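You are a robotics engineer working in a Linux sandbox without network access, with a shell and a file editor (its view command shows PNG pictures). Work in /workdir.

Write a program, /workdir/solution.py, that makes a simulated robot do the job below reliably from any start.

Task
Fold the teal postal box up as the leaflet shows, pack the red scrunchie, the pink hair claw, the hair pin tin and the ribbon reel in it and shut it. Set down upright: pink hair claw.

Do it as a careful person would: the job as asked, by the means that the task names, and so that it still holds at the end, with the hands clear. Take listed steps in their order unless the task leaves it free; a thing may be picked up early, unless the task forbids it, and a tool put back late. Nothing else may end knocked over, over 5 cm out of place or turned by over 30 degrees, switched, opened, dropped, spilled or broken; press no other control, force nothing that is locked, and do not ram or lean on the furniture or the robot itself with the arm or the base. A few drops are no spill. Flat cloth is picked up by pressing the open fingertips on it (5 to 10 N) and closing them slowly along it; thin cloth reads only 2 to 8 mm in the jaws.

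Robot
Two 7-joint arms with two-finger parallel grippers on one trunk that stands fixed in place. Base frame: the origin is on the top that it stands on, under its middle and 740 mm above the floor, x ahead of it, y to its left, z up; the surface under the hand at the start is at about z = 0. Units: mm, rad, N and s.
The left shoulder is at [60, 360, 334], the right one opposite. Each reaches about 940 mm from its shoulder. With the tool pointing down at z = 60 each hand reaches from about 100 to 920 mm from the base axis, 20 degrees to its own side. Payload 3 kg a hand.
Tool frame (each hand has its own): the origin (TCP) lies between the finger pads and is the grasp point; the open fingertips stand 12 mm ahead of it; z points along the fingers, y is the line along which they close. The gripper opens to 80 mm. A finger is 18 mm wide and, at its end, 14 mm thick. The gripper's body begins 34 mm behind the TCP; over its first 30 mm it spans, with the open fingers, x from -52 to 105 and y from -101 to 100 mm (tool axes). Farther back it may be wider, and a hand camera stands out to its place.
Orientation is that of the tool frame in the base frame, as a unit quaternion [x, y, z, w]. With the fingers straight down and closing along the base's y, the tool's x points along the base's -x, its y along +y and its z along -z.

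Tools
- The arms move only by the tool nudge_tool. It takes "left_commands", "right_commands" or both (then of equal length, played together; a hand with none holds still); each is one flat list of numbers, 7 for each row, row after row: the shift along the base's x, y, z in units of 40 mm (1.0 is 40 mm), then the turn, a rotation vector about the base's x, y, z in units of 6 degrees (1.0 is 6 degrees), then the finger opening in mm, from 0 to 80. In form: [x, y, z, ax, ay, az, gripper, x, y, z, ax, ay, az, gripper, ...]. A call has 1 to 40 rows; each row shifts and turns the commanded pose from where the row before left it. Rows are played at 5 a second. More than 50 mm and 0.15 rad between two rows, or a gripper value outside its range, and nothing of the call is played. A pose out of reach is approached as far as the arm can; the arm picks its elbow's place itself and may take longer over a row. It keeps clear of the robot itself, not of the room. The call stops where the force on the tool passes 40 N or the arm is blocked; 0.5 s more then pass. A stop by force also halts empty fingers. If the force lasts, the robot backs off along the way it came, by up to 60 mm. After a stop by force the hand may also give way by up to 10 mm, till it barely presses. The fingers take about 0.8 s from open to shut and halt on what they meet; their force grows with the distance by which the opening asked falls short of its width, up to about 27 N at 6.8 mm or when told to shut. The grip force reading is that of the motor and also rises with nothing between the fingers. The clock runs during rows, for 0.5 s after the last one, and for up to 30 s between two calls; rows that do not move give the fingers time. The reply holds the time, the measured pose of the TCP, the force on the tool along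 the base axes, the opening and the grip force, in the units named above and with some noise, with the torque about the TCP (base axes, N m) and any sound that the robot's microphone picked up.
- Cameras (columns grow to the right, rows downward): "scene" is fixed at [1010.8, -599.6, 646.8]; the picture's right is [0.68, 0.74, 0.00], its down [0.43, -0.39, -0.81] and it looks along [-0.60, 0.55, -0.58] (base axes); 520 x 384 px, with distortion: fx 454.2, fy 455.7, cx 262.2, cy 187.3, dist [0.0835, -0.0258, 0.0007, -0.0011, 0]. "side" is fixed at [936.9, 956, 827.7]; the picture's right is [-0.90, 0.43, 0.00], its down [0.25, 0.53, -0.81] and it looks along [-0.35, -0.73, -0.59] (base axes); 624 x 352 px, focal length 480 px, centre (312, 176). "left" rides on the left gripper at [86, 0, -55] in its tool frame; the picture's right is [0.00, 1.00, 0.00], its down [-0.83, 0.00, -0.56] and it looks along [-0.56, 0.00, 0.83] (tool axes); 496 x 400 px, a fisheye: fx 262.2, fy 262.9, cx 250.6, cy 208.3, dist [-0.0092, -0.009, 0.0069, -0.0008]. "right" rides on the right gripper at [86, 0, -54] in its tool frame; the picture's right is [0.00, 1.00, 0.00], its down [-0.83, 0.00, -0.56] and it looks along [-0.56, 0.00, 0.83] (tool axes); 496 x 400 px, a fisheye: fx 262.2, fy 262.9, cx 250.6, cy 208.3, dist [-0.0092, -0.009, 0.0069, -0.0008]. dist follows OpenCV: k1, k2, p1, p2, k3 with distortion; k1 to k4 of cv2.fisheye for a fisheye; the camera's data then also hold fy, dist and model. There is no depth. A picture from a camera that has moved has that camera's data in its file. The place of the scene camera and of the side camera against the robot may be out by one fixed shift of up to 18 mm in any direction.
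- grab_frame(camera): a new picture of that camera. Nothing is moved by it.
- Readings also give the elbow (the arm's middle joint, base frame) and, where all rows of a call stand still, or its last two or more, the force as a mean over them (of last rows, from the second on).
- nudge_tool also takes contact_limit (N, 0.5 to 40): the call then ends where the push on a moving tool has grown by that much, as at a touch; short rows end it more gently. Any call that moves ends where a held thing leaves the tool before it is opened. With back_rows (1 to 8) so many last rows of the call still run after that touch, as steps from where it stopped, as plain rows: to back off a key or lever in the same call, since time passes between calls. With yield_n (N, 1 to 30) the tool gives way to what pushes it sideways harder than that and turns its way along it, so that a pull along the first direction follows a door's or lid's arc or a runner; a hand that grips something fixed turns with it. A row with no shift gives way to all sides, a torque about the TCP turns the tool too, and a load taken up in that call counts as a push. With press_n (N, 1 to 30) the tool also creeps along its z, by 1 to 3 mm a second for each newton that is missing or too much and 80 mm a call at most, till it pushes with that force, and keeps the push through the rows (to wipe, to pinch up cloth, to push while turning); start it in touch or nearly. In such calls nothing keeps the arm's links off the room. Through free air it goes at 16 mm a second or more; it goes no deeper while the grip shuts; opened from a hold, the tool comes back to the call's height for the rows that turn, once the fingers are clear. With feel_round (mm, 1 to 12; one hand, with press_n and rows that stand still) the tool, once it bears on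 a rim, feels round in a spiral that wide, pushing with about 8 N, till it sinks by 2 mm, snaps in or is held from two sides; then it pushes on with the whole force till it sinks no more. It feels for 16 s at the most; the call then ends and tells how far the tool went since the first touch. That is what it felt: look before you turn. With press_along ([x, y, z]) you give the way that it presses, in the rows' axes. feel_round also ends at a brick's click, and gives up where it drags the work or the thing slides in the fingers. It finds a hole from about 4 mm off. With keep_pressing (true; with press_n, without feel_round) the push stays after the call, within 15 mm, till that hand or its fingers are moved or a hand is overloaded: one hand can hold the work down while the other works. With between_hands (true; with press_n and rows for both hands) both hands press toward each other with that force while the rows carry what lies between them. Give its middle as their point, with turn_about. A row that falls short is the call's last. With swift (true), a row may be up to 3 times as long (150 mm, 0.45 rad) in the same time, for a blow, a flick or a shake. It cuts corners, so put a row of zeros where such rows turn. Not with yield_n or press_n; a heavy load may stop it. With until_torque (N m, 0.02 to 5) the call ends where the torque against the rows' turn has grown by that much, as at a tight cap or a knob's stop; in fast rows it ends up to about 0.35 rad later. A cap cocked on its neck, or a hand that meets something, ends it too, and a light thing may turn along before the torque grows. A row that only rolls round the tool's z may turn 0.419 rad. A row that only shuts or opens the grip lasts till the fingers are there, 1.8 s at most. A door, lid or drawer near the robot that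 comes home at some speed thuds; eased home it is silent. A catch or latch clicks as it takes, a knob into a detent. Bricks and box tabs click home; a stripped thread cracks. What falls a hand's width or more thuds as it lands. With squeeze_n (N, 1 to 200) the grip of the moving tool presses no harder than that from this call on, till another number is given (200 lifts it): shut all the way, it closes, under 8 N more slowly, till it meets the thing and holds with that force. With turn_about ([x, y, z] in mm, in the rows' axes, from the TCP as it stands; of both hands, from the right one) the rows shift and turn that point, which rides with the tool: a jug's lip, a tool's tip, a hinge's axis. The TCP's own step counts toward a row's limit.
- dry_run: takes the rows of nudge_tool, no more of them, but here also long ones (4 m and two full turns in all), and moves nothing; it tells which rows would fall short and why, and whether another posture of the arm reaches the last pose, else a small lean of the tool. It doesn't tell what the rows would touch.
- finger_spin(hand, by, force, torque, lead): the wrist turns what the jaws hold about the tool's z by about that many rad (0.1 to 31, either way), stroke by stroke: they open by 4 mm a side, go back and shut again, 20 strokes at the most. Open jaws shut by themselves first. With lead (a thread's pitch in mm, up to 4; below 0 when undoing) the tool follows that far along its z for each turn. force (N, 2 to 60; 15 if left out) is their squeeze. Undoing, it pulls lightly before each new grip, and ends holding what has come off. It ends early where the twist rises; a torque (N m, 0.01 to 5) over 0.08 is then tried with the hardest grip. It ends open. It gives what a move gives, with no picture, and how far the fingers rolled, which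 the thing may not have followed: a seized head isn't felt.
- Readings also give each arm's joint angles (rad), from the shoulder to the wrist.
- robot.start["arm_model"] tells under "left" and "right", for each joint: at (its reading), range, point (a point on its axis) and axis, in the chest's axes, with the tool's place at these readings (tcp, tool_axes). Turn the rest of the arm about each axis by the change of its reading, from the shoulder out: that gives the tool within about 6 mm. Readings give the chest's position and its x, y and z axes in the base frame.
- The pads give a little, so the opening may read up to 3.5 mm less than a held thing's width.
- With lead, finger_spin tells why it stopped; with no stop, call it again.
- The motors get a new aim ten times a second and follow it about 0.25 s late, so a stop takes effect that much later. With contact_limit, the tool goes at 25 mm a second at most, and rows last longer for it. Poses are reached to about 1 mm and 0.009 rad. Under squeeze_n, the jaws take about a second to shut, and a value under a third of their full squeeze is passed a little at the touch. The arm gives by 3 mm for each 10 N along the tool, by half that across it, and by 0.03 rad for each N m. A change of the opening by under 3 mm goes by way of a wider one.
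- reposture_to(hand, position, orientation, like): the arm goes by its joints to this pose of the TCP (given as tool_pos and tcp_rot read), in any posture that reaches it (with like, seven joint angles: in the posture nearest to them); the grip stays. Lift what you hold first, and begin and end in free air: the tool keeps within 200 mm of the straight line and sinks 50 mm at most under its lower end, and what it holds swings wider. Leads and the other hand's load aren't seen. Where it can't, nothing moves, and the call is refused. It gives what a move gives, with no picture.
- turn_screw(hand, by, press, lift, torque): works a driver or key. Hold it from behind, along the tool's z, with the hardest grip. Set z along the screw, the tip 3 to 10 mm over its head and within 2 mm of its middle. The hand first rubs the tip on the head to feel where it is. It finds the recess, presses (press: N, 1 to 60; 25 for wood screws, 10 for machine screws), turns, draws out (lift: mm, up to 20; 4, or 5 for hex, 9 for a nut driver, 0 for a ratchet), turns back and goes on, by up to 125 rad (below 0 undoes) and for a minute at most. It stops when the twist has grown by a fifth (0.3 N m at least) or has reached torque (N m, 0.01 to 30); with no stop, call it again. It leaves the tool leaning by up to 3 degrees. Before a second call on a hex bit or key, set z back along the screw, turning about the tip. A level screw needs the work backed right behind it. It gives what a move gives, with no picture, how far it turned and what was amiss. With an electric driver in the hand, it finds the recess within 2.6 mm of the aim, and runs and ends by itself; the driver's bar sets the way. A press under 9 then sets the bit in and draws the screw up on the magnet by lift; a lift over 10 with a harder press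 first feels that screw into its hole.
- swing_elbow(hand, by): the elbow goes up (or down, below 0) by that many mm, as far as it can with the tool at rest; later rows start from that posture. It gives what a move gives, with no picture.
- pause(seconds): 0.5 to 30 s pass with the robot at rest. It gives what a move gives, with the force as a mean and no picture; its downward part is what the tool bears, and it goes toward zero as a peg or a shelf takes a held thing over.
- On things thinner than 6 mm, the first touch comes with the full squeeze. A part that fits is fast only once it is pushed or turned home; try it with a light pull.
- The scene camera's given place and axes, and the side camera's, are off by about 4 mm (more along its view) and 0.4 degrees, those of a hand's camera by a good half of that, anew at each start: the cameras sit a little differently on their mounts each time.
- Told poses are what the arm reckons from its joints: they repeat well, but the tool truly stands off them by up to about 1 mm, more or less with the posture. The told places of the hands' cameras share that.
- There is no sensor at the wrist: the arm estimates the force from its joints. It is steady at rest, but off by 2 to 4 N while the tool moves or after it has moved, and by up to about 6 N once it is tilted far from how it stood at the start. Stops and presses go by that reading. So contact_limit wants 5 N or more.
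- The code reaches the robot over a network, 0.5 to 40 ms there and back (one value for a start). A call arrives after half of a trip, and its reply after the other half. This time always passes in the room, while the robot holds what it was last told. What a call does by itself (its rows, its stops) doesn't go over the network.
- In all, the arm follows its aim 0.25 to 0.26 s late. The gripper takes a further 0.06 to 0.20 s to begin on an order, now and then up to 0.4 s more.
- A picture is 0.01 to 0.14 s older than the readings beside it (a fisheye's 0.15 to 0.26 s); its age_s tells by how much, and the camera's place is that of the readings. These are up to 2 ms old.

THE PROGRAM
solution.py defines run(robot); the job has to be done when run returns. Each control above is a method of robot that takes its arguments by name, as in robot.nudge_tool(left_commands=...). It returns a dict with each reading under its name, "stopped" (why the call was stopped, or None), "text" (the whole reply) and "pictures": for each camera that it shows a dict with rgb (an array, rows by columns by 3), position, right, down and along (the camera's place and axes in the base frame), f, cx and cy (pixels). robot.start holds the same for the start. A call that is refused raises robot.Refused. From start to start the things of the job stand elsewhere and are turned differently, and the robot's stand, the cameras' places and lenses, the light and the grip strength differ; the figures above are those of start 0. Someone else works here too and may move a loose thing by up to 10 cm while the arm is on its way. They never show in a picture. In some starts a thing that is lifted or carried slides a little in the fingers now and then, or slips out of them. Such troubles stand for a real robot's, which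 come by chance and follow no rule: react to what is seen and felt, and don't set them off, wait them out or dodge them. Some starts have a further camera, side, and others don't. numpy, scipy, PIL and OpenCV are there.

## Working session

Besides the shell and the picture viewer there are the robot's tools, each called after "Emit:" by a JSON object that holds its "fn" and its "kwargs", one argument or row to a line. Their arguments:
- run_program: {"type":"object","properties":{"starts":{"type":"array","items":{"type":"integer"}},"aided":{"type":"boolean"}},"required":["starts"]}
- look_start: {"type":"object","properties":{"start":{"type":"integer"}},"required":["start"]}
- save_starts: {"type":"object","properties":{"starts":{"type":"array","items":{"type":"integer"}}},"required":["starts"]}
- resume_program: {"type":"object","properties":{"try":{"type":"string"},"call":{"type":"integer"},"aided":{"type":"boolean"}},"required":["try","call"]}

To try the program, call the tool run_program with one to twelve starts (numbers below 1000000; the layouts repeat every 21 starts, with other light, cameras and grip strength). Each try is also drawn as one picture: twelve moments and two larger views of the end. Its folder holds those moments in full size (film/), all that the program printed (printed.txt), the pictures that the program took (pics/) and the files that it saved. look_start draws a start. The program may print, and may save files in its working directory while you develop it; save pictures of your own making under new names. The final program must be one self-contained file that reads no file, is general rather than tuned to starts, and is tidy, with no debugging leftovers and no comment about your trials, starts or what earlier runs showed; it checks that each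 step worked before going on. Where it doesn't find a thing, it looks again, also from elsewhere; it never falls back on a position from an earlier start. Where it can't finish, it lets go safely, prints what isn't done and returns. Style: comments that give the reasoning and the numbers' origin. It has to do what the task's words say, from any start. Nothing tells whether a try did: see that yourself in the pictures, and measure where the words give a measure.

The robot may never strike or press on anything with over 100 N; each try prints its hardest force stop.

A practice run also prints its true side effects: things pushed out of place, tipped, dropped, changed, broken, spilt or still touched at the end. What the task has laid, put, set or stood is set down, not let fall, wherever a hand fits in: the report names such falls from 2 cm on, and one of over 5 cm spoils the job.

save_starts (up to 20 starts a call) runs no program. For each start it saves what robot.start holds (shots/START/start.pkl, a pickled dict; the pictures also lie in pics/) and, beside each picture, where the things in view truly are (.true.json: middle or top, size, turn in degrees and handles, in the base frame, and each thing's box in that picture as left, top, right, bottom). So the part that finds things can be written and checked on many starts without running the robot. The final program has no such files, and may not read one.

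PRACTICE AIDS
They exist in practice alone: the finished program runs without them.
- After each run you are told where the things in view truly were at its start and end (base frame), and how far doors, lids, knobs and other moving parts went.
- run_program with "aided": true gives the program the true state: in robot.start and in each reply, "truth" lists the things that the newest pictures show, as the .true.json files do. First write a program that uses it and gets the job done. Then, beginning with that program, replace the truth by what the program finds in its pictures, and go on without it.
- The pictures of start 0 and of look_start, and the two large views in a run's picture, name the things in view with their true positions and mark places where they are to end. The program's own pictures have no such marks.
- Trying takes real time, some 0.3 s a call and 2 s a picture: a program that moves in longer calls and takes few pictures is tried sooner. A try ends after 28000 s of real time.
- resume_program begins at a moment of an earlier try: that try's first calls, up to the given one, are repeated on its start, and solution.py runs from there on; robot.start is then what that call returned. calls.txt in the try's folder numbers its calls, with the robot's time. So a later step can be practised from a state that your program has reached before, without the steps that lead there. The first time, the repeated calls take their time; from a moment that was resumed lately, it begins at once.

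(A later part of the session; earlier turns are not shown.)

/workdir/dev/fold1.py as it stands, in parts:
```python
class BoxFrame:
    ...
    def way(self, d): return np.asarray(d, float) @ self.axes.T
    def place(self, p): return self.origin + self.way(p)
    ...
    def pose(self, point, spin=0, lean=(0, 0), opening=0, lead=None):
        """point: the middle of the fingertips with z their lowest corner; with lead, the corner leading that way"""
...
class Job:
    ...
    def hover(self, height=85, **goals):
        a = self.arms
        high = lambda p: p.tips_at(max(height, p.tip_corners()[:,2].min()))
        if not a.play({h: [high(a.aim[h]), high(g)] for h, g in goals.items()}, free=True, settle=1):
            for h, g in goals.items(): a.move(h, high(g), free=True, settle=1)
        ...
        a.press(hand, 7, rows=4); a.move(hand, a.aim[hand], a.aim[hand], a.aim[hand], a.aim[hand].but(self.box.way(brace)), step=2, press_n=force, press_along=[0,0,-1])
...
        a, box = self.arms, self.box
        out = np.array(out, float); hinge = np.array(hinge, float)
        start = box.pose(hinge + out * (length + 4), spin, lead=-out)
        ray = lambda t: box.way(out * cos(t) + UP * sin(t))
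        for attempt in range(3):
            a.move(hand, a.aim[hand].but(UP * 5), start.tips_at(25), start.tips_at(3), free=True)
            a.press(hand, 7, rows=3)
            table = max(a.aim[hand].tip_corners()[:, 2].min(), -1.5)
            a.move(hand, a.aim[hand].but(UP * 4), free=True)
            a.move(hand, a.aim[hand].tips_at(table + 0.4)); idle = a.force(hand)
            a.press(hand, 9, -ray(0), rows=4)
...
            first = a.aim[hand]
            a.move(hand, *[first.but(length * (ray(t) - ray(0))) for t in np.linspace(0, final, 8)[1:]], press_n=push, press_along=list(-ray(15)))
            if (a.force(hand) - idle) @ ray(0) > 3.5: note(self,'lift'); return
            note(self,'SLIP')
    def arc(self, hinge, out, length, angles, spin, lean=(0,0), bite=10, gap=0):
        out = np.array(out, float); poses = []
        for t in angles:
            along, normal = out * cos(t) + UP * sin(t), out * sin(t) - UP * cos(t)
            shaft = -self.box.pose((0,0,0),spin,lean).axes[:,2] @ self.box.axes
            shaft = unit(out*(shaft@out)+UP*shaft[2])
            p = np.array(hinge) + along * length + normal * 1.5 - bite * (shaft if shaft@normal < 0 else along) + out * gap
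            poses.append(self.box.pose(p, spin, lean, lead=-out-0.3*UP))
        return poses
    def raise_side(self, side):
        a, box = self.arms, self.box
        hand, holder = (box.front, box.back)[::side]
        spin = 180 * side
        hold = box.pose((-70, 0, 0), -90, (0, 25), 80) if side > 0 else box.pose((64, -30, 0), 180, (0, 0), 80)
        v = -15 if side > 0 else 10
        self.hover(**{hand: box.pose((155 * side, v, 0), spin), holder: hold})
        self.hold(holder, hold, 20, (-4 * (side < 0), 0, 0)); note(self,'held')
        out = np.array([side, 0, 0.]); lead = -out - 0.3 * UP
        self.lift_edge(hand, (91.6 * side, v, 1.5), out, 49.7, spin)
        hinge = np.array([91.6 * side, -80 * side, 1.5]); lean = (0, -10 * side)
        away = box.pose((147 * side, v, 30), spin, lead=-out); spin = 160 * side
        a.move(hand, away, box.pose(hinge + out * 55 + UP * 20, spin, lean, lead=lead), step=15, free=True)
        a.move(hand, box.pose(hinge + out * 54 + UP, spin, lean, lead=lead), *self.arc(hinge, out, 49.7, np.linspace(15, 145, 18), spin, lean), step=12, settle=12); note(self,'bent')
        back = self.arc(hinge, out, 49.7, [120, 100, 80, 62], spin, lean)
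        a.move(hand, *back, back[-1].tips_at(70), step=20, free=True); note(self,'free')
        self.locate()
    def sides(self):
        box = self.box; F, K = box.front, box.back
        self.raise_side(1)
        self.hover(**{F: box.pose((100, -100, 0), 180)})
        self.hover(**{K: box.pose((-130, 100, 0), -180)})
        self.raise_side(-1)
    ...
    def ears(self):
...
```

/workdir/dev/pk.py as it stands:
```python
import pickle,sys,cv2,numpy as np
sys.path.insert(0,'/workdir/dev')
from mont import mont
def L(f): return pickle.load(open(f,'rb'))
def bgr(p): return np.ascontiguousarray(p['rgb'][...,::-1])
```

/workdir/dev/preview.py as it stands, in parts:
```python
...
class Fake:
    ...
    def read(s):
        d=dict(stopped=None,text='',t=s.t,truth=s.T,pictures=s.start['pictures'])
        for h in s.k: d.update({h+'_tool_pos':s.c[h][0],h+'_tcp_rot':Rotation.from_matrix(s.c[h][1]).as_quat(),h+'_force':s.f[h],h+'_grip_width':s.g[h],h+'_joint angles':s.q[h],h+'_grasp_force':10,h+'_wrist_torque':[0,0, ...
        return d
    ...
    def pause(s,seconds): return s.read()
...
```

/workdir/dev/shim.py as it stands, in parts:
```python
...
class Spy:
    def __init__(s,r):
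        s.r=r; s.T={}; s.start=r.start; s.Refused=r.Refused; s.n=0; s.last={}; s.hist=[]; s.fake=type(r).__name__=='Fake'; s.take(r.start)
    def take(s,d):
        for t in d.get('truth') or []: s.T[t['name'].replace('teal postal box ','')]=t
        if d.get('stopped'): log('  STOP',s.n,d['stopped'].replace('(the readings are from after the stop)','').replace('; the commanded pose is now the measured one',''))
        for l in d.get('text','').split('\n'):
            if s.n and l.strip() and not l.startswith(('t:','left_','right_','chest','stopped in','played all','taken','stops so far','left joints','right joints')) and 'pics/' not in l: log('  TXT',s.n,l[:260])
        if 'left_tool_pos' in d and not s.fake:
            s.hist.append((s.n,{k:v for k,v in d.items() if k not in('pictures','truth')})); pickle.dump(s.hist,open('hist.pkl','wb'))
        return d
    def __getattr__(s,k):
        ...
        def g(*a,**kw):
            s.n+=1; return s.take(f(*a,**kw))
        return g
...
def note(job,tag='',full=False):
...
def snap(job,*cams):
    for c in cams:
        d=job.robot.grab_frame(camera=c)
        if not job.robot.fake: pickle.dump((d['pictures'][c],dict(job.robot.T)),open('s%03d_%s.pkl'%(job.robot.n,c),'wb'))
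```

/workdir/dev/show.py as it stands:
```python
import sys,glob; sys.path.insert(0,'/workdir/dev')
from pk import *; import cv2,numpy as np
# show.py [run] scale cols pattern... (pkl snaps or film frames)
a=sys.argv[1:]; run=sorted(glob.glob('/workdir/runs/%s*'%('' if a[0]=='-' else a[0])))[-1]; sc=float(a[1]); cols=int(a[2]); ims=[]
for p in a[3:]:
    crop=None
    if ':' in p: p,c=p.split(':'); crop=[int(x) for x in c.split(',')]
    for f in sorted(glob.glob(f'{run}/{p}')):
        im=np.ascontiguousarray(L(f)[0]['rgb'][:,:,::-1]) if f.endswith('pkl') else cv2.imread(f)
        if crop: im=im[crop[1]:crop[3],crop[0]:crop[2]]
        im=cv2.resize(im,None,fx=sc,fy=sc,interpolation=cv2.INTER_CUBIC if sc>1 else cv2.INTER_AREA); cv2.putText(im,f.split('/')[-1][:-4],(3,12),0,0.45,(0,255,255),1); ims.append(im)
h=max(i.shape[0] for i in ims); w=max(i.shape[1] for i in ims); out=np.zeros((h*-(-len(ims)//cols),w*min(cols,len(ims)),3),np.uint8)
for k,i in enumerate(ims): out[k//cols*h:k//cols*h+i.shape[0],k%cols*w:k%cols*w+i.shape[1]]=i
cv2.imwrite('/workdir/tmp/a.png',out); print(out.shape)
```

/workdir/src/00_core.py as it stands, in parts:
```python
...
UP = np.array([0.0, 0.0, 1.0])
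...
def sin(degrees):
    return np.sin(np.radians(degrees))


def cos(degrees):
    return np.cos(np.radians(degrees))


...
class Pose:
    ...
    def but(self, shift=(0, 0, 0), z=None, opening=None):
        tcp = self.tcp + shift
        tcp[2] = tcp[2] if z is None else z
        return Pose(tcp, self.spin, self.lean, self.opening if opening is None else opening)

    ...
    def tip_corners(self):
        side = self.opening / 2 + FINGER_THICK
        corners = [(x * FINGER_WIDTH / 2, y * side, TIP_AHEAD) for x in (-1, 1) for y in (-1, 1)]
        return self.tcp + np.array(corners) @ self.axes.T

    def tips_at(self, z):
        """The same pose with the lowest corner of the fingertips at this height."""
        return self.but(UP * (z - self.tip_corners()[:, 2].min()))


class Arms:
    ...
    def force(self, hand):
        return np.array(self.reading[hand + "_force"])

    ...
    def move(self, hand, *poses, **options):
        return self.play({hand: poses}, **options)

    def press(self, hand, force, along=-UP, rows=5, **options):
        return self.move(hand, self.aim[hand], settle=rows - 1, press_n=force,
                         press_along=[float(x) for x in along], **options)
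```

Emit:
{"fn": "resume_program", "kwargs": {
  "try": "027_start4",
  "call": 76,
  "aided": true
}}

```text
start 4: the program ran to its end; ended at 189 s after 27 calls; force stops 0; side effects: post box is still touched; post box back is still touched; picture: runs/028_start4/film.png
truly, at the start (base frame, mm): teal postal box middle [526.0, 61.0, 2.0], turned 5.0 degrees; red scrunchie middle [495.0, -223.0, 14.0], its own corners [[517.0, -240.0, 14.0], [516.0, -204.0, 13.0], [472.0, -204.0, 13.0], [471.0, -238.0, 14.0]], 73% lying open; teal postal box inside top [526.0, 63.0, 3.0], turned 5.0 degrees; pink hair claw middle [491.0, -305.0, 19.0], turned 87.0 degrees; hair pin tin middle [401.0, -301.0, 14.0], turned 87.0 degrees; ribbon reel middle [405.0, -219.0, 15.0], turned 87.0 degrees; teal postal box right side middle [642.0, 71.0, 2.0], turned to 0.0 degrees (shut 90.0, open 0.0); teal postal box right back ear middle [632.0, 191.0, 2.0], turned to 0.0 degrees (shut 90.0, open 0.0); teal postal box back wall middle [516.0, 182.0, 2.0], turned to -0.0 degrees (shut 90.0, open 0.0); teal postal box right front ear middle [652.0, -51.0, 2.0], turned to -0.0 degrees (shut 90.0, open 0.0); teal postal box front wall middle [536.0, -60.0, 2.0], turned to -0.0 degrees (shut 90.0, open 0.0); order tray middle [448.0, -262.0, 6.0], turned 87.0 degrees; teal postal box right lid wing middle [612.0, 310.0, 2.0], turned to 0.0 degrees (shut 90.0, open 0.0); teal postal box wall top middle [539.0, -87.0, 2.0], turned to -0.0 degrees (shut 90.0, open 0.0); teal postal box left side middle [411.0, 52.0, 2.0], turned to 0.0 degrees (shut 90.0, open 0.0); teal postal box lid middle [507.0, 298.0, 2.0], turned to 0.0 degrees (shut 90.0, open 0.0)
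truly, at the end (base frame, mm): teal postal box middle [528.0, 66.0, 2.0], turned 3.0 degrees; red scrunchie middle [495.0, -223.0, 14.0], its own corners [[517.0, -240.0, 14.0], [516.0, -204.0, 13.0], [472.0, -204.0, 13.0], [471.0, -238.0, 14.0]], 73% lying open; teal postal box inside top [528.0, 67.0, 3.0], turned 3.0 degrees; pink hair claw middle [491.0, -305.0, 19.0], turned 87.0 degrees; hair pin tin middle [401.0, -301.0, 14.0], turned 87.0 degrees; ribbon reel middle [405.0, -219.0, 15.0], turned 87.0 degrees; teal postal box back wall middle [521.0, 187.0, 2.0], turned to 0.1 degrees (shut 90.0, open 0.0); teal postal box inner wall middle [536.0, -77.0, 60.0], turned to 39.0 degrees (shut 90.0, open 0.0); teal postal box left back ear middle [451.0, 161.0, 32.0], turned to 77.6 degrees (shut 90.0, open 0.0); teal postal box right back ear middle [595.0, 169.0, 32.0], turned to 77.9 degrees (shut 90.0, open 0.0); teal postal box wall top middle [535.0, -72.0, 33.0], turned to 8.9 degrees (shut 90.0, open 0.0); teal postal box front wall middle [534.0, -50.0, 16.0], turned to 36.7 degrees (shut 90.0, open 0.0); teal postal box left side middle [430.0, 60.0, 25.0], turned to 75.0 degrees (shut 90.0, open 0.0); teal postal box right side middle [626.0, 71.0, 25.0], turned to 73.9 degrees (shut 90.0, open 0.0); teal postal box left front ear middle [463.0, -37.0, 33.0], turned to 77.6 degrees (shut 90.0, open 0.0); teal postal box right front ear middle [604.0, -30.0, 33.0], turned to 77.8 degrees (shut 90.0, open 0.0)
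truly, parts that move: teal postal box right side turns from 90 (shut) to 0 (open) degrees: 0 at the start, 0 to 89.2 on the way, 73.9 at the end; teal postal box right back ear turns from 90 (shut) to 0 (open) degrees: 0 at the start, -1.3 to 146.3 on the way, 77.9 at the end; teal postal box back wall turns from 90 (shut) to 0 (open) degrees: -0 at the start, -1.6 to 0.7 on the way, 0.1 at the end; teal postal box right front ear turns from 90 (shut) to 0 (open) degrees: -0 at the start, -1.3 to 145.9 on the way, 77.8 at the end; teal postal box front wall turns from 90 (shut) to 0 (open) degrees: -0 at the start, -2.4 to 78.5 on the way, 36.7 at the end; teal postal box right lid wing turns from 90 (shut) to 0 (open) degrees: 0 at the start, 0 to 0.2 on the way, 0.2 at the end; teal postal box wall top turns from 90 (shut) to 0 (open) degrees: -0 at the start, -0.1 to 21.7 on the way, 8.9 at the end; teal postal box left side turns from 90 (shut) to 0 (open) degrees: 0 at the start, 0 to 89.3 on the way, 75 at the end
```

```bash
cd /workdir && dev/log
```

```text
#7 t164 held box 526 62 3.0 LS77 RS75 LFE78 RFE78 LBE78 RBE78 |F -1 -213 80.1 f -3 3 2 g0 |K -0 73 3.4 f -7 4 20 g80
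#13 t171 edge 0.8 box 527 64 2.9  |F 0 -208 1.2 f -1 -14 3 g0 |K -0 71 3.2 f -3 6 19 g80
#14 t172 lift box 527 66 2.9 WT19 IW40 |F 0 -184 45.1 f 0 -5 4 g0 |K -0 71 3.4 f -3 9 18 g80
#15 t174 rel box 527 66 3.0 WT4 IW15 |F -3 -216 19.2 f -3 2 1 g0 |K -0 70 3.4 f -2 7 18 g80
#16 t175 p box 527 66 3.0  |F -1 -218 0.6 f -5 2 5 g0 |K 0 70 3.4 f -2 7 17 g80
#17 t176 p box 527 66 2.9  |F -1 -210 2.2 f -2 1 2 g0 |K -0 70 3.4 f -2 6 18 g80
#18 t177 p box 527 66 2.9 FW1 WT5 IW16 |F -1 -205 13.2 f -2 -2 2 g0 |K -0 70 3.4 f -2 6 18 g80
#19 t178 p box 527 66 2.9 FW6 WT10 IW25 |F -1 -197 31.7 f -2 -2 3 g0 |K -0 70 3.4 f -1 6 17 g80
#20 t179 p box 527 65 2.9 FW11 WT18 IW38 |F -1 -180 49.8 f -1 -3 2 g0 |K -0 70 3.4 f -2 6 18 g80
#21 t180 p box 527 65 2.9 FW16 WT20 IW53 |F -1 -160 59.3 f -0 -1 0 g0 |K -0 70 3.4 f -2 6 18 g80
#22 t182 p box 527 65 3.0 FW33 WT22 IW63 |F -2 -135 66.0 f -1 -2 4 g0 |K -0 70 3.4 f -2 6 18 g80
#23 t183 p box 527 65 3.0 FW52 IW72 |F -1 -109 68.6 f -3 -3 4 g0 |K -0 70 3.4 f -2 6 18 g80
#24 t184 p box 527 65 3.0 LS74 RS73 LFE84 RFE87 FW70 WT21 |F -1 -89 66.9 f -3 1 6 g0 |K -0 70 3.4 f -2 6 18 g80
#25 t185 p box 528 67 3.3 LFE94 RFE97 FW78 WT18 IW73 |F -0 -78 64.1 f -7 -25 26 g0 |K 0 72 3.4 f -0 11 19 g77
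#27 t189 rel box 528 66 3.2 RS74 LFE78 RFE78 FW37 WT9 IW39 |F -2 -209 59.7 f -1 4 3 g0 |K 0 70 3.3 f -1 6 18 g80
```

```bash
cd /workdir && python3 dev/show.py 028 2 2 's*scene.pkl:170,70,450,290'; dev/mk <<'E'
    H=((-91.6,80,1.5),(-1,0,0),49.7); LE=(0,10); a.aim[K]=job.arc(*H,[145],-160,LE)[0]
    def go(t0,t1,tag): a.move(K,*job.arc(*H,np.linspace(t0,t1,int(abs(t1-t0)/9)+2),-160,LE),settle=1); note(job,tag)
    for w in (10,30,30):
        a.reading=job.robot.pause(seconds=w); note(job,'wait'); go(145,65,'rel'); go(65,145,'145')
    for t in range(145,185,8):
        go(t,t+8,str(t+8))
        if np.linalg.norm(a.force(K))>24: break
    go(t+8,65,'rel'); a.reading=job.robot.pause(seconds=30); note(job,'wait')
E
```

```text
(440, 1120, 3)
```

View /workdir/tmp/a.png

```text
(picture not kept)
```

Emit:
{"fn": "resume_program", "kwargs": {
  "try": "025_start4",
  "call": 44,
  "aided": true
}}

```text
start 4: the program ran to its end; ended at 201 s after 13 calls; force stops 0; side effects: post box is still touched; picture: runs/029_start4/film.png
truly, at the start (base frame, mm): teal postal box middle [526.0, 61.0, 2.0], turned 5.0 degrees; red scrunchie middle [495.0, -223.0, 14.0], its own corners [[517.0, -240.0, 14.0], [516.0, -204.0, 13.0], [472.0, -204.0, 13.0], [471.0, -238.0, 14.0]], 73% lying open; teal postal box inside top [526.0, 63.0, 3.0], turned 5.0 degrees; pink hair claw middle [491.0, -305.0, 19.0], turned 87.0 degrees; hair pin tin middle [401.0, -301.0, 14.0], turned 87.0 degrees; ribbon reel middle [405.0, -219.0, 15.0], turned 87.0 degrees; teal postal box right side middle [642.0, 71.0, 2.0], turned to 0.0 degrees (shut 90.0, open 0.0); teal postal box right back ear middle [632.0, 191.0, 2.0], turned to 0.0 degrees (shut 90.0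, open 0.0); teal postal box back wall middle [516.0, 182.0, 2.0], turned to -0.0 degrees (shut 90.0, open 0.0); teal postal box right front ear middle [652.0, -51.0, 2.0], turned to -0.0 degrees (shut 90.0, open 0.0); teal postal box front wall middle [536.0, -60.0, 2.0], turned to -0.0 degrees (shut 90.0, open 0.0); order tray middle [448.0, -262.0, 6.0], turned 87.0 degrees; teal postal box right lid wing middle [612.0, 310.0, 2.0], turned to 0.0 degrees (shut 90.0, open 0.0); teal postal box wall top middle [539.0, -87.0, 2.0], turned to -0.0 degrees (shut 90.0, open 0.0); teal postal box left side middle [411.0, 52.0, 2.0], turned to 0.0 degrees (shut 90.0, open 0.0); teal postal box lid middle [507.0, 298.0, 2.0], turned to 0.0 degrees (shut 90.0, open 0.0)
truly, at the end (base frame, mm): teal postal box middle [524.0, 61.0, 2.0], turned 3.0 degrees; red scrunchie middle [495.0, -223.0, 14.0], its own corners [[517.0, -240.0, 14.0], [516.0, -204.0, 13.0], [472.0, -204.0, 13.0], [471.0, -238.0, 14.0]], 73% lying open; teal postal box inside top [524.0, 62.0, 3.0], turned 3.0 degrees; pink hair claw middle [491.0, -305.0, 19.0], turned 87.0 degrees; hair pin tin middle [401.0, -301.0, 14.0], turned 87.0 degrees; ribbon reel middle [405.0, -219.0, 15.0], turned 87.0 degrees; teal postal box right side middle [622.0, 66.0, 25.0], turned to 74.2 degrees (shut 90.0, open 0.0); teal postal box left back ear middle [420.0, 176.0, 26.0], turned to -7.2 degrees (shut 90.0, open 0.0); teal postal box left side middle [430.0, 56.0, 26.0], turned to 85.3 degrees (shut 90.0, open 0.0); teal postal box right front ear middle [629.0, -56.0, 25.0], turned to -1.2 degrees (shut 90.0, open 0.0); teal postal box front wall middle [530.0, -60.0, 2.0], turned to 0.0 degrees (shut 90.0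, open 0.0); teal postal box wall top middle [532.0, -88.0, 2.0], turned to -0.0 degrees (shut 90.0, open 0.0); teal postal box back wall middle [517.0, 182.0, 2.0], turned to 0.2 degrees (shut 90.0, open 0.0); teal postal box right back ear middle [616.0, 187.0, 25.0], turned to -1.2 degrees (shut 90.0, open 0.0); teal postal box left lid wing middle [404.0, 295.0, 2.0], turned to -0.0 degrees (shut 90.0, open 0.0); teal postal box inner wall middle [533.0, -116.0, 2.0], turned to -0.0 degrees (shut 90.0, open 0.0)
truly, parts that move: teal postal box right side turns from 90 (shut) to 0 (open) degrees: 0 at the start, 0 to 74.3 on the way, 74.2 at the end; teal postal box right back ear turns from 90 (shut) to 0 (open) degrees: 0 at the start, -1.4 to 0 on the way, -1.2 at the end; teal postal box back wall turns from 90 (shut) to 0 (open) degrees: -0 at the start, -0 to 0.2 on the way, 0.2 at the end; teal postal box right front ear turns from 90 (shut) to 0 (open) degrees: -0 at the start, -1.4 to -0 on the way, -1.2 at the end; teal postal box front wall turns from 90 (shut) to 0 (open) degrees: -0 at the start, -0 to -0 on the way, 0 at the end; teal postal box right lid wing turns from 90 (shut) to 0 (open) degrees: 0 at the start, 0 to 0 on the way, 0 at the end; teal postal box wall top turns from 90 (shut) to 0 (open) degrees: -0 at the start, -0 to -0 on the way, -0 at the end; teal postal box left side turns from 90 (shut) to 0 (open) degrees: 0 at the start, 0 to 146.4 on the way, 85.3 at the end
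```

```bash
cd /workdir && dev/log | sed 's/|F.*|K/|K/'
```

```text
#1 t87 wait box 524 61 3.2 LS139 RS74 RFE-1 LBE-9 RBE-1 |K -74 87 26.5 f -5 0 7 g0
#2 t90 rel box 524 61 3.2 LS83 LBE-1 |K -128 87 34.1 f -1 -2 -0 g0
#3 t93 145 box 524 61 3.0 LS139 LBE-8 |K -75 88 25.6 f -6 -0 7 g0
#4 t123 wait box 524 61 3.0 LBE-10 |K -75 88 25.4 f -5 0 7 g0
#5 t126 rel box 524 61 3.0 LS83 LBE-1 |K -128 87 33.6 f -0 0 0 g0
#6 t129 145 box 524 61 3.0 LS139 LBE-9 |K -75 88 25.4 f -6 2 6 g0
#7 t159 wait box 524 61 3.0 LBE-10 |K -75 87 25.3 f -6 2 6 g0
#8 t162 rel box 524 61 3.0 LS83 LBE-1 |K -128 88 34.2 f 1 0 0 g0
#9 t165 145 box 524 61 3.0 LS139 LBE-8 |K -75 88 25.7 f -6 0 7 g0
#10 t166 153 box 524 61 3.0 LS143 LBE-15 |K -73 88 23.6 f -12 3 16 g0
#11 t167 161 box 524 61 3.0 LS146 LBE-22 |K -72 88 22.1 f -17 2 25 g0
#12 t170 rel box 524 61 3.0 LS85 LBE-7 |K -128 87 34.2 f -1 -1 0 g0
#13 t201 wait box 524 61 3.2  |K -127 88 34.2 f -1 -0 0 g0
```

```bash
cd /workdir && python3 - <<'E'
s=open('dev/fold1.py').read()
i=s.index("    def lift_edge"); j=s.index("    def arc(")
s=s[:i]+'''    def lift_edge(self, hand, hinge, out, length, spin, final=45, push=17):
        a, box = self.arms, self.box
        out = np.array(out, float); hinge = np.array(hinge, float)
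        start = box.pose(hinge + out * (length + 4), spin, lead=-out)
        ray = lambda t: box.way(out * cos(t) + UP * sin(t))
        a.move(hand, start.tips_at(25), start.tips_at(3), free=True)
        a.press(hand, 7, rows=3)
        table = max(a.aim[hand].tip_corners()[:, 2].min(), -1.5)
        a.move(hand, a.aim[hand].but(UP * 6), free=True)
        for attempt in range(3):
            a.move(hand, start.tips_at(table + 0.5), step=12); idle = a.force(hand)
            a.press(hand, 9, -ray(0), rows=4)
            a.press(hand, push, -ray(0), rows=4); note(self,'edge %.1f'%table)
            first = a.aim[hand]
            a.move(hand, *[first.but(length * (ray(t) - ray(0))) for t in np.linspace(0, final, 8)[1:]], settle=1, press_n=push, press_along=list(-ray(15)))
            held = (a.force(hand) - idle) @ ray(0) > 3; note(self,'lift' if held else 'SLIP')
            a.move(hand, start.tips_at(30), step=15, free=True)
            if held and attempt: return
'''+s[j:]
s=s.replace("(-70, 0, 0), -90","(-80, 0, 0), -90")
s=s.replace("""        away = box.pose((147 * side, v, 30), spin, lead=-out); spin = 160 * side
        a.move(hand, away, box.pose(hinge + out * 55 + UP * 20, spin, lean, lead=lead), step=15, free=True)
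        a.move(hand, box.pose(hinge + out * 54 + UP, spin, lean, lead=lead), *self.arc(hinge, out, 49.7, np.linspace(15, 145, 18), spin, lean), step=12, settle=12); note(self,'bent')
""","""        spin = 160 * side
        a.move(hand, box.pose(hinge + out * 55 + UP * 20, spin, lean, lead=lead), free=True)
        a.move(hand, box.pose(hinge + out * 54 + UP, spin, lean, lead=lead), *self.arc(hinge, out, 49.7, np.linspace(15, 140, 18), spin, lean), step=12)
        a.press(hand, 12, box.way(-out * 0.6 - UP * 0.8)); self.robot.pause(seconds=10); note(self,'bent')
""").replace("[120, 100, 80, 62]","[120, 100, 80, 68]")
s+='''    def jaw(self, v, z, lean, opening):
        box = self.box; pose = box.pose((0, 0, 0), 180, (0, -lean), opening)
        inner = pose.tip_corners().mean(0) + box.way([0, cos(lean), sin(lean)]) * opening / 2
        return pose.but(box.place((51, v, z)) - inner)
    def front(self):
        a, box = self.arms, self.box; F, K = box.front, box.back
        self.hover(**{F: box.pose((51, -220, 0), 180)})
        hold = box.pose((-8, 72, 0), 0, (0, 0), 80); self.hover(**{K: hold}); self.hold(K, hold, 20, (-2, -2, 0))
        self.lift_edge(F, (51, -149, 1.5), (0, -1, 0), 53.5, 180, 50, 15); self.locate()
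        sweep = [(-221, 1.5, 0, 0), (-211.5, 3, 0, 0), (-206.5, 14, 0, 0), (-198.5, 32, 0, 0), (-180, 50, 0, 0), (-160, 60, 0, 0), (-135, 66, 0, 20), (-122, 67, 5, 35), (-110, 68, 10, 50), (-85, 68, 20, 70)]
        a.move(F, *[self.jaw(*p) for p in sweep], step=12); note(self,'sweep')
        for p in [(-64, 68, 30, 76), (-60, 67, 30, 60), (-58, 66, 30, 47), (-54, 52, 22, 47), (-58, 36, 14, 41), (-68, 23, 6, 30), (-80, 16, 0, 18), (-93.3, 14, 0, 0)]:
            a.move(F, self.jaw(*p), step=6, settle=1); note(self,'roll')
            if np.linalg.norm(a.force(F)) > 25: break
        snap(self,'scene',K)
        a.move(F, a.aim[F].but(opening=40), settle=3); note(self,'open')
'''
open('dev/fold1.py','w').write(s)
E
dev/mk <<'E'
    job.hover(330,**{K:box.pose((-60,130,330),0,(30,0),80),F:box.pose((0,-250,330),90)}); snap(job,K); job.locate()
    job.sides(); job.ears(); job.front()
E
python3 dev/preview.py 4
```

```text
4 t=180 held@11 arms=17; edge 3.0@17 arms=17; lift@19 arms=10; edge 3.0@24 arms=17; lift@26 arms=10; bent@34 arms=-1; free@36 arms=3; held@47 arms=11; edge 3.0@53 arms=10; lift@55 arms=3; edge 3.0@60 arms=8; lift@62 arms=3; bent@70 arms=8; free@72 arms=25; free@94 arms=22; sweep@170 arms=20; roll@171 arms=21; roll@172 arms=20; roll@174 arms=19; roll@175 arms=16; roll@176 arms=12; roll@177 arms=12; roll@178 arms=12; roll@179 arms=12; open@180 arms=12
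```

Emit:
{"fn": "run_program", "kwargs": {
  "starts": [4],
  "aided": true
}}

```text
start 4: the program ran to its end; ended at 207 s after 101 calls; force stops 4, the hardest at 42 N; side effects: post box is still touched; post box inner is still touched; post box back is still touched; picture: runs/030_start4/film.png
truly, at the start (base frame, mm): teal postal box middle [526.0, 61.0, 2.0], turned 5.0 degrees; red scrunchie middle [495.0, -223.0, 14.0], its own corners [[517.0, -240.0, 14.0], [516.0, -204.0, 13.0], [472.0, -204.0, 13.0], [471.0, -238.0, 14.0]], 73% lying open; teal postal box inside top [526.0, 63.0, 3.0], turned 5.0 degrees; pink hair claw middle [491.0, -305.0, 19.0], turned 87.0 degrees; hair pin tin middle [401.0, -301.0, 14.0], turned 87.0 degrees; ribbon reel middle [405.0, -219.0, 15.0], turned 87.0 degrees; teal postal box right side middle [642.0, 71.0, 2.0], turned to 0.0 degrees (shut 90.0, open 0.0); teal postal box right back ear middle [632.0, 191.0, 2.0], turned to 0.0 degrees (shut 90.0, open 0.0); teal postal box back wall middle [516.0, 182.0, 2.0], turned to -0.0 degrees (shut 90.0, open 0.0); teal postal box right front ear middle [652.0, -51.0, 2.0], turned to -0.0 degrees (shut 90.0, open 0.0); teal postal box front wall middle [536.0, -60.0, 2.0], turned to -0.0 degrees (shut 90.0, open 0.0); order tray middle [448.0, -262.0, 6.0], turned 87.0 degrees; teal postal box right lid wing middle [612.0, 310.0, 2.0], turned to 0.0 degrees (shut 90.0, open 0.0); teal postal box wall top middle [539.0, -87.0, 2.0], turned to -0.0 degrees (shut 90.0, open 0.0); teal postal box left side middle [411.0, 52.0, 2.0], turned to 0.0 degrees (shut 90.0, open 0.0); teal postal box lid middle [507.0, 298.0, 2.0], turned to 0.0 degrees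 (shut 90.0, open 0.0)
truly, at the end (base frame, mm): teal postal box middle [626.0, 53.0, 2.0], turned -3.0 degrees; red scrunchie middle [495.0, -223.0, 14.0], its own corners [[517.0, -240.0, 14.0], [516.0, -204.0, 13.0], [472.0, -204.0, 13.0], [471.0, -238.0, 14.0]], 73% lying open; teal postal box inside top [626.0, 55.0, 3.0], turned -3.0 degrees; pink hair claw middle [491.0, -305.0, 19.0], turned 87.0 degrees; hair pin tin middle [401.0, -301.0, 14.0], turned 87.0 degrees; ribbon reel middle [405.0, -219.0, 15.0], turned 87.0 degrees; teal postal box right front ear middle [701.0, -22.0, 29.0], turned to 140.6 degrees (shut 90.0, open 0.0); teal postal box back wall middle [633.0, 174.0, 2.0], turned to 0.1 degrees (shut 90.0, open 0.0); teal postal box wall top middle [622.0, -34.0, 53.0], turned to 20.5 degrees (shut 90.0, open 0.0); teal postal box inner wall middle [623.0, -9.0, 54.0], turned to 65.1 degrees (shut 90.0, open 0.0); teal postal box front wall middle [621.0, -39.0, 26.0], turned to 98.4 degrees (shut 90.0, open 0.0); teal postal box right back ear middle [702.0, 148.0, 31.0], turned to 77.8 degrees (shut 90.0, open 0.0); teal postal box right side middle [723.0, 48.0, 25.0], turned to 77.9 degrees (shut 90.0, open 0.0); teal postal box left back ear middle [519.0, 181.0, 10.0], turned to -1.4 degrees (shut 90.0, open 0.0); teal postal box left side middle [512.0, 60.0, 11.0], turned to 20.5 degrees (shut 90.0, open 0.0); teal postal box left front ear middle [516.0, -16.0, 33.0], turned to 125.7 degrees (shut 90.0, open 0.0)
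truly, parts that move: teal postal box right side turns from 90 (shut) to 0 (open) degrees: 0 at the start, 0 to 139 on the way, 77.9 at the end; teal postal box right back ear turns from 90 (shut) to 0 (open) degrees: 0 at the start, -9.2 to 146.3 on the way, 77.8 at the end; teal postal box back wall turns from 90 (shut) to 0 (open) degrees: -0 at the start, -0.8 to 0.3 on the way, 0.1 at the end; teal postal box right front ear turns from 90 (shut) to 0 (open) degrees: -0 at the start, -9.2 to 146.5 on the way, 140.6 at the end; teal postal box front wall turns from 90 (shut) to 0 (open) degrees: -0 at the start, -0.4 to 98.7 on the way, 98.4 at the end; teal postal box right lid wing turns from 90 (shut) to 0 (open) degrees: 0 at the start, 0 to 0.3 on the way, 0.3 at the end; teal postal box wall top turns from 90 (shut) to 0 (open) degrees: -0 at the start, -0.2 to 20.5 on the way, 20.5 at the end; teal postal box left side turns from 90 (shut) to 0 (open) degrees: 0 at the start, 0 to 64.6 on the way, 20.5 at the end
```

```bash
cd /workdir && dev/log
```

```text
#6 t12 held box 526 61 4.8  |F 155 -15 85.4 f -1 2 3 g0 |K -79 0 6.8 f -2 -0 20 g80
#12 t18 edge -1.5 box 525 60 4.5 RS3 |F 149 -16 1.6 f 16 2 1 g0 |K -79 0 6.7 f -9 1 23 g80
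#13 t21 lift box 524 60 4.3 RS55 |F 129 -14 37.7 f 10 1 7 g0 |K -79 0 6.7 f -12 2 23 g80
#17 t26 edge -1.5 box 524 60 4.4 RS33 |F 143 -13 5.5 f 13 5 8 g0 |K -79 0 6.7 f -10 2 23 g80
  TXT 18 right hand out of reach, approached as far as the arm can: row 5 (row 5: the arm would meet the robot's body; short by 3.0 mm and 0.0 rad)
#18 t28 lift box 524 60 4.4 RS60 |F 127 -14 22.3 f 6 1 4 g0 |K -79 0 6.7 f -9 2 23 g80
#23 t36 bent box 525 60 4.4 RS139 RFE-9 RBE-9 |F 75 -69 29.6 f 1 2 10 g0 |K -80 0 7.0 f -8 2 23 g80
#24 t49 free box 525 60 4.4 RS82 RFE-0 RBE-0 |F 126 -69 66.8 f -0 2 2 g0 |K -79 0 7.0 f -8 2 24 g80
#30 t60 held box 525 61 4.3  |F 64 -30 3.1 f 4 1 19 g79 |K -156 8 85.0 f -0 -0 0 g0
#36 t67 edge 0.5 box 526 61 4.1  |F 64 -30 3.1 f 8 0 19 g79 |K -149 9 0.8 f -16 0 4 g0
#37 t69 SLIP box 527 62 3.7 LS16 |F 63 -30 3.2 f 7 -0 18 g80 |K -131 7 36.2 f -2 -0 -0 g0
#41 t74 edge 0.5 box 526 62 3.5  |F 64 -30 3.1 f 6 -0 18 g80 |K -147 7 0.5 f -16 -0 1 g0
#42 t76 lift box 526 62 3.5 LS65 |F 64 -30 3.1 f 5 0 19 g80 |K -122 7 33.2 f -5 -1 -4 g0
  STOP 45 stopped in row 4 (left hand): the force on the tool passed its limit at 40 N 
#47 t81 bent box 526 62 3.7 LS30 |F 63 -30 3.4 f -2 1 1 g80 |K -160 86 3.1 f -6 0 9 g0
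#48 t94 free box 560 59 -0.9  |F 32 -23 3.4 f -1 -0 4 g80 |K -166 79 70.0 f -1 -0 -1 g0
#57 t119 free box 562 58 -0.9 RFE78 |F 46 -97 68.5 f -0 2 0 g30 |K -0 190 3.4 f -2 -0 12 g80
  STOP 60 stopped in row 6 (right hand): the force on the tool passed its limit at 42 N 
  STOP 61 stopped in row 23 (right hand): the force on the tool passed its limit at 40 N 
#61 t132 free box 585 74 5.0 LFE69 |F -81 -106 22.6 f -2 1 3 g17 |K -5 178 3.7 f -1 -0 -0 g80
#70 t155 free box 587 75 4.9 RBE78 |F 0 -174 3.3 f -0 1 13 g80 |K 46 97 68.5 f -1 0 -2 g30
  STOP 72 stopped in row 4 (right hand): the force on the tool passed its limit at 40 N 
#74 t169 free box 625 53 -3.6 LS24 LBE-2 |F -13 -153 3.4 f -2 1 1 g80 |K -101 109 67.7 f -1 -0 -1 g30
#85 t185 edge 0.5 box 626 54 -3.3  |F 51 -215 1.8 f -1 -13 4 g0 |K -8 72 3.4 f -3 6 18 g80
#86 t187 lift box 626 55 -3.3 WT17 IW38 |F 51 -193 44.4 f -0 -7 6 g0 |K -8 72 3.3 f -3 7 19 g80
#90 t192 edge 0.5 box 626 54 -3.2 WT3 IW19 |F 51 -213 2.8 f -3 -15 9 g0 |K -8 72 3.3 f -2 7 17 g80
#91 t194 lift box 626 54 -3.2 FW7 WT17 IW47 |F 50 -181 40.9 f -1 -3 2 g0 |K -8 72 3.3 f -2 7 17 g80
#93 t199 sweep box 626 54 -3.5 LS23 RS79 LFE99 RFE87 FW81 WT14 IW57 |F 52 -118 57.8 f -2 1 3 g70 |K -8 72 3.3 f -2 6 18 g80
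#94 t201 roll box 626 54 -3.5 LFE109 RFE112 FW94 WT13 IW51 |F 52 -97 49.9 f 1 0 4 g76 |K -8 72 3.3 f -2 5 18 g80
#95 t202 roll box 626 54 -3.5 LFE111 RFE109 IW56 |F 52 -87 52.9 f 1 -2 3 g60 |K -8 71 3.5 f -2 5 18 g80
#96 t203 roll box 626 54 -3.5 LS22 LFE112 IW58 |F 51 -79 55.0 f -1 0 3 g47 |K -8 71 3.5 f -2 5 18 g80
#97 t204 roll box 626 54 -3.5 LS20 RS77 LFE124 RFE137 FW98 WT18 IW66 |F 51 -74 46.9 f -4 1 10 g48 |K -8 71 3.5 f -4 5 18 g80
#98 t205 roll box 626 54 -3.5 TILT1 LFE125 RFE140 WT20 IW65 |F 52 -72 48.8 f -9 2 35 g43 |K -8 71 3.8 f -3 5 17 g80
#101 t207 open box 626 53 -3.3 RS78 |F 52 -72 48.7 f -8 3 35 g43 |K -8 71 3.7 f -2 5 16 g80
```

```bash
cd /workdir && python3 - <<'E'
s=open('dev/fold1.py').read()
s=s.replace("a.move(hand, box.pose(hinge + out * 54 + UP, spin, lean, lead=lead), *self.arc(hinge, out, 49.7, np.linspace(15, 140, 18), spin, lean), step=12)","a.move(hand, box.pose(hinge + out * 54 + UP * 7, spin, lean, lead=lead), *self.arc(hinge, out, 49.7, np.linspace(20, 140, 17), spin, lean), step=12)")
s=s.replace("(-110, 68, 10, 50), (-85, 68, 20, 70)]","(-110, 68, 10, 50), (-88, 67, 20, 60)]")
s=s.replace("[(-64, 68, 30, 76), (-60, 67, 30, 60), (-58, 66, 30, 47), (-54, 52, 22, 47), (-58, 36, 14, 41), (-68, 23, 6, 30), (-80, 16, 0, 18), (-93.3, 14, 0, 0)]","[(-80, 62, 28, 50), (-77, 55, 30, 33), (-75.5, 43, 25, 33), (-75, 30, 12, 28), (-79.5, 19, 4, 20), (-93.3, 15, 0, 0)]")
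open('dev/fold1.py','w').write(s)
s=open('dev/shim.py').read()
s=s.replace("            s.n+=1; return s.take(f(*a,**kw))","            s.n+=1; d=s.take(f(*a,**kw))\n            if 'limit' in str(d.get('stopped')) and 'contact_limit' not in kw and s.strict: raise SystemExit\n            return d").replace("s.hist=[];","s.hist=[]; s.strict=True;")
open('dev/shim.py','w').write(s)
E
dev/mk <<'E'
    job.hover=lambda *a,**k:None; job.hold=job.hover; job.lift_edge=job.hover; job.raise_side(-1); del job.hover,job.hold,job.lift_edge
    job.ears(); job.front()
E
```

```text
(no output)
```

Emit:
{"fn": "resume_program", "kwargs": {
  "try": "030_start4",
  "call": 43,
  "aided": true
}}

```text
start 4: the program ran to its end; ended at 211 s after 57 calls; force stops 0; side effects: post box is still touched; post box inner is still touched; post box back is still touched; picture: runs/031_start4/film.png
truly, at the start (base frame, mm): teal postal box middle [526.0, 61.0, 2.0], turned 5.0 degrees; red scrunchie middle [495.0, -223.0, 14.0], its own corners [[517.0, -240.0, 14.0], [516.0, -204.0, 13.0], [472.0, -204.0, 13.0], [471.0, -238.0, 14.0]], 73% lying open; teal postal box inside top [526.0, 63.0, 3.0], turned 5.0 degrees; pink hair claw middle [491.0, -305.0, 19.0], turned 87.0 degrees; hair pin tin middle [401.0, -301.0, 14.0], turned 87.0 degrees; ribbon reel middle [405.0, -219.0, 15.0], turned 87.0 degrees; teal postal box right side middle [642.0, 71.0, 2.0], turned to 0.0 degrees (shut 90.0, open 0.0); teal postal box right back ear middle [632.0, 191.0, 2.0], turned to 0.0 degrees (shut 90.0, open 0.0); teal postal box back wall middle [516.0, 182.0, 2.0], turned to -0.0 degrees (shut 90.0, open 0.0); teal postal box right front ear middle [652.0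, -51.0, 2.0], turned to -0.0 degrees (shut 90.0, open 0.0); teal postal box front wall middle [536.0, -60.0, 2.0], turned to -0.0 degrees (shut 90.0, open 0.0); order tray middle [448.0, -262.0, 6.0], turned 87.0 degrees; teal postal box right lid wing middle [612.0, 310.0, 2.0], turned to 0.0 degrees (shut 90.0, open 0.0); teal postal box wall top middle [539.0, -87.0, 2.0], turned to -0.0 degrees (shut 90.0, open 0.0); teal postal box left side middle [411.0, 52.0, 2.0], turned to 0.0 degrees (shut 90.0, open 0.0); teal postal box lid middle [507.0, 298.0, 2.0], turned to 0.0 degrees (shut 90.0, open 0.0)
truly, at the end (base frame, mm): teal postal box middle [528.0, 62.0, 2.0], turned 4.0 degrees; red scrunchie middle [495.0, -223.0, 14.0], its own corners [[517.0, -240.0, 14.0], [516.0, -204.0, 13.0], [472.0, -204.0, 13.0], [471.0, -238.0, 14.0]], 73% lying open; teal postal box inside top [528.0, 64.0, 3.0], turned 4.0 degrees; pink hair claw middle [491.0, -305.0, 19.0], turned 87.0 degrees; hair pin tin middle [401.0, -301.0, 14.0], turned 87.0 degrees; ribbon reel middle [405.0, -219.0, 15.0], turned 87.0 degrees; teal postal box right front ear middle [599.0, -27.0, 30.0], turned to 89.3 degrees (shut 90.0, open 0.0); teal postal box back wall middle [520.0, 183.0, 2.0], turned to 0.1 degrees (shut 90.0, open 0.0); teal postal box wall top middle [534.0, -35.0, 54.0], turned to 19.4 degrees (shut 90.0, open 0.0); teal postal box inner wall middle [532.0, -12.0, 47.0], turned to 97.0 degrees (shut 90.0, open 0.0); teal postal box front wall middle [534.0, -35.0, 26.0], turned to 88.5 degrees (shut 90.0, open 0.0); teal postal box left back ear middle [453.0, 156.0, 29.0], turned to 77.8 degrees (shut 90.0, open 0.0); teal postal box right back ear middle [589.0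, 165.0, 29.0], turned to 77.9 degrees (shut 90.0, open 0.0); teal postal box right side middle [622.0, 68.0, 26.0], turned to 82.8 degrees (shut 90.0, open 0.0); teal postal box left side middle [433.0, 56.0, 26.0], turned to 82.8 degrees (shut 90.0, open 0.0); teal postal box left front ear middle [468.0, -36.0, 30.0], turned to 89.3 degrees (shut 90.0, open 0.0)
truly, parts that move: teal postal box right side turns from 90 (shut) to 0 (open) degrees: 0 at the start, 0 to 139 on the way, 82.8 at the end; teal postal box right back ear turns from 90 (shut) to 0 (open) degrees: 0 at the start, -9.2 to 146.2 on the way, 77.9 at the end; teal postal box back wall turns from 90 (shut) to 0 (open) degrees: -0 at the start, -0.9 to 0.4 on the way, 0.1 at the end; teal postal box right front ear turns from 90 (shut) to 0 (open) degrees: -0 at the start, -9.2 to 146.4 on the way, 89.3 at the end; teal postal box front wall turns from 90 (shut) to 0 (open) degrees: -0 at the start, -1 to 88.9 on the way, 88.5 at the end; teal postal box right lid wing turns from 90 (shut) to 0 (open) degrees: 0 at the start, 0 to 0.1 on the way, 0.1 at the end; teal postal box wall top turns from 90 (shut) to 0 (open) degrees: -0 at the start, -0.1 to 24 on the way, 19.4 at the end; teal postal box left side turns from 90 (shut) to 0 (open) degrees: 0 at the start, 0 to 139 on the way, 82.8 at the end
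```

```bash
cd /workdir && dev/log
```

```text
#0 t77 held box 526 62 3.5 LS30 RS82 |F 63 -30 3.1 f 5 1 19 g80 |K -155 7 31.4 f -1 -0 -1 g0
#4 t84 bent box 526 62 3.6 LS139 LBE-8 |F 63 -30 3.1 f 4 -1 18 g80 |K -74 89 26.7 f -6 1 6 g0
#5 t96 free box 526 62 3.6 LS83 LBE-1 |F 63 -30 3.1 f 3 -1 20 g80 |K -124 90 70.0 f -1 -1 -1 g0
#14 t121 free box 527 61 3.7 RS88 RFE78 |F 46 -97 68.4 f -1 1 -0 g30 |K 2 190 3.3 f -3 1 15 g80
#18 t136 free box 526 61 3.6 LS88 LFE78 |F -47 -97 68.2 f -2 2 1 g30 |K 2 190 3.3 f -2 1 13 g80
#27 t159 free box 528 62 3.3 LS83 RS83 RBE78 FW-1 |F 1 -175 3.3 f -0 2 12 g80 |K 46 96 68.3 f -1 -1 -1 g30
#31 t173 free box 527 62 3.5 LBE78 |F 1 -176 3.3 f -3 1 12 g80 |K -46 98 68.2 f -1 -0 -0 g30
#42 t189 edge 0.4 box 528 63 4.0 FW-0 |F 51 -215 1.0 f 0 -13 3 g0 |K -8 72 3.3 f -1 7 18 g80
#43 t191 lift box 528 63 3.8 WT19 IW36 |F 52 -194 43.8 f 1 -6 7 g0 |K -8 72 3.3 f -1 9 18 g80
#47 t196 edge 0.4 box 528 63 4.1 WT5 IW18 |F 50 -213 3.3 f -1 -15 8 g0 |K -8 72 3.3 f -2 8 19 g80
#48 t198 lift box 528 63 4.0 FW8 WT20 IW42 |F 50 -183 41.1 f 1 -5 4 g0 |K -8 72 3.3 f -2 7 19 g80
#50 t204 sweep box 528 62 4.0 LS79 RS79 LFE86 RFE86 FW77 IW58 |F 52 -115 58.0 f -1 1 6 g60 |K -8 72 3.3 f -3 7 20 g80
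#51 t205 roll box 528 62 4.0 LFE88 RFE88 FW83 WT21 IW61 |F 51 -101 52.2 f -2 1 7 g50 |K -8 72 3.3 f -3 7 20 g80
#52 t206 roll box 528 62 3.8 LFE89 RFE89 FW85 WT24 IW72 |F 51 -90 49.3 f -2 -0 8 g34 |K -8 72 3.3 f -3 7 20 g80
#53 t207 roll box 528 62 3.8 LS82 RS82 FW89 WT22 IW93 |F 51 -88 40.6 f 1 4 14 g35 |K -8 72 3.3 f -2 7 19 g80
#54 t208 roll box 528 62 3.8 RS82 IW102 |F 53 -84 38.2 f -0 4 25 g30 |K -8 72 3.3 f -2 5 18 g80
#57 t211 open box 528 62 3.8 LS83 WT19 IW97 |F 53 -84 39.6 f 0 1 4 g40 |K -8 72 3.3 f -2 6 18 g80
```

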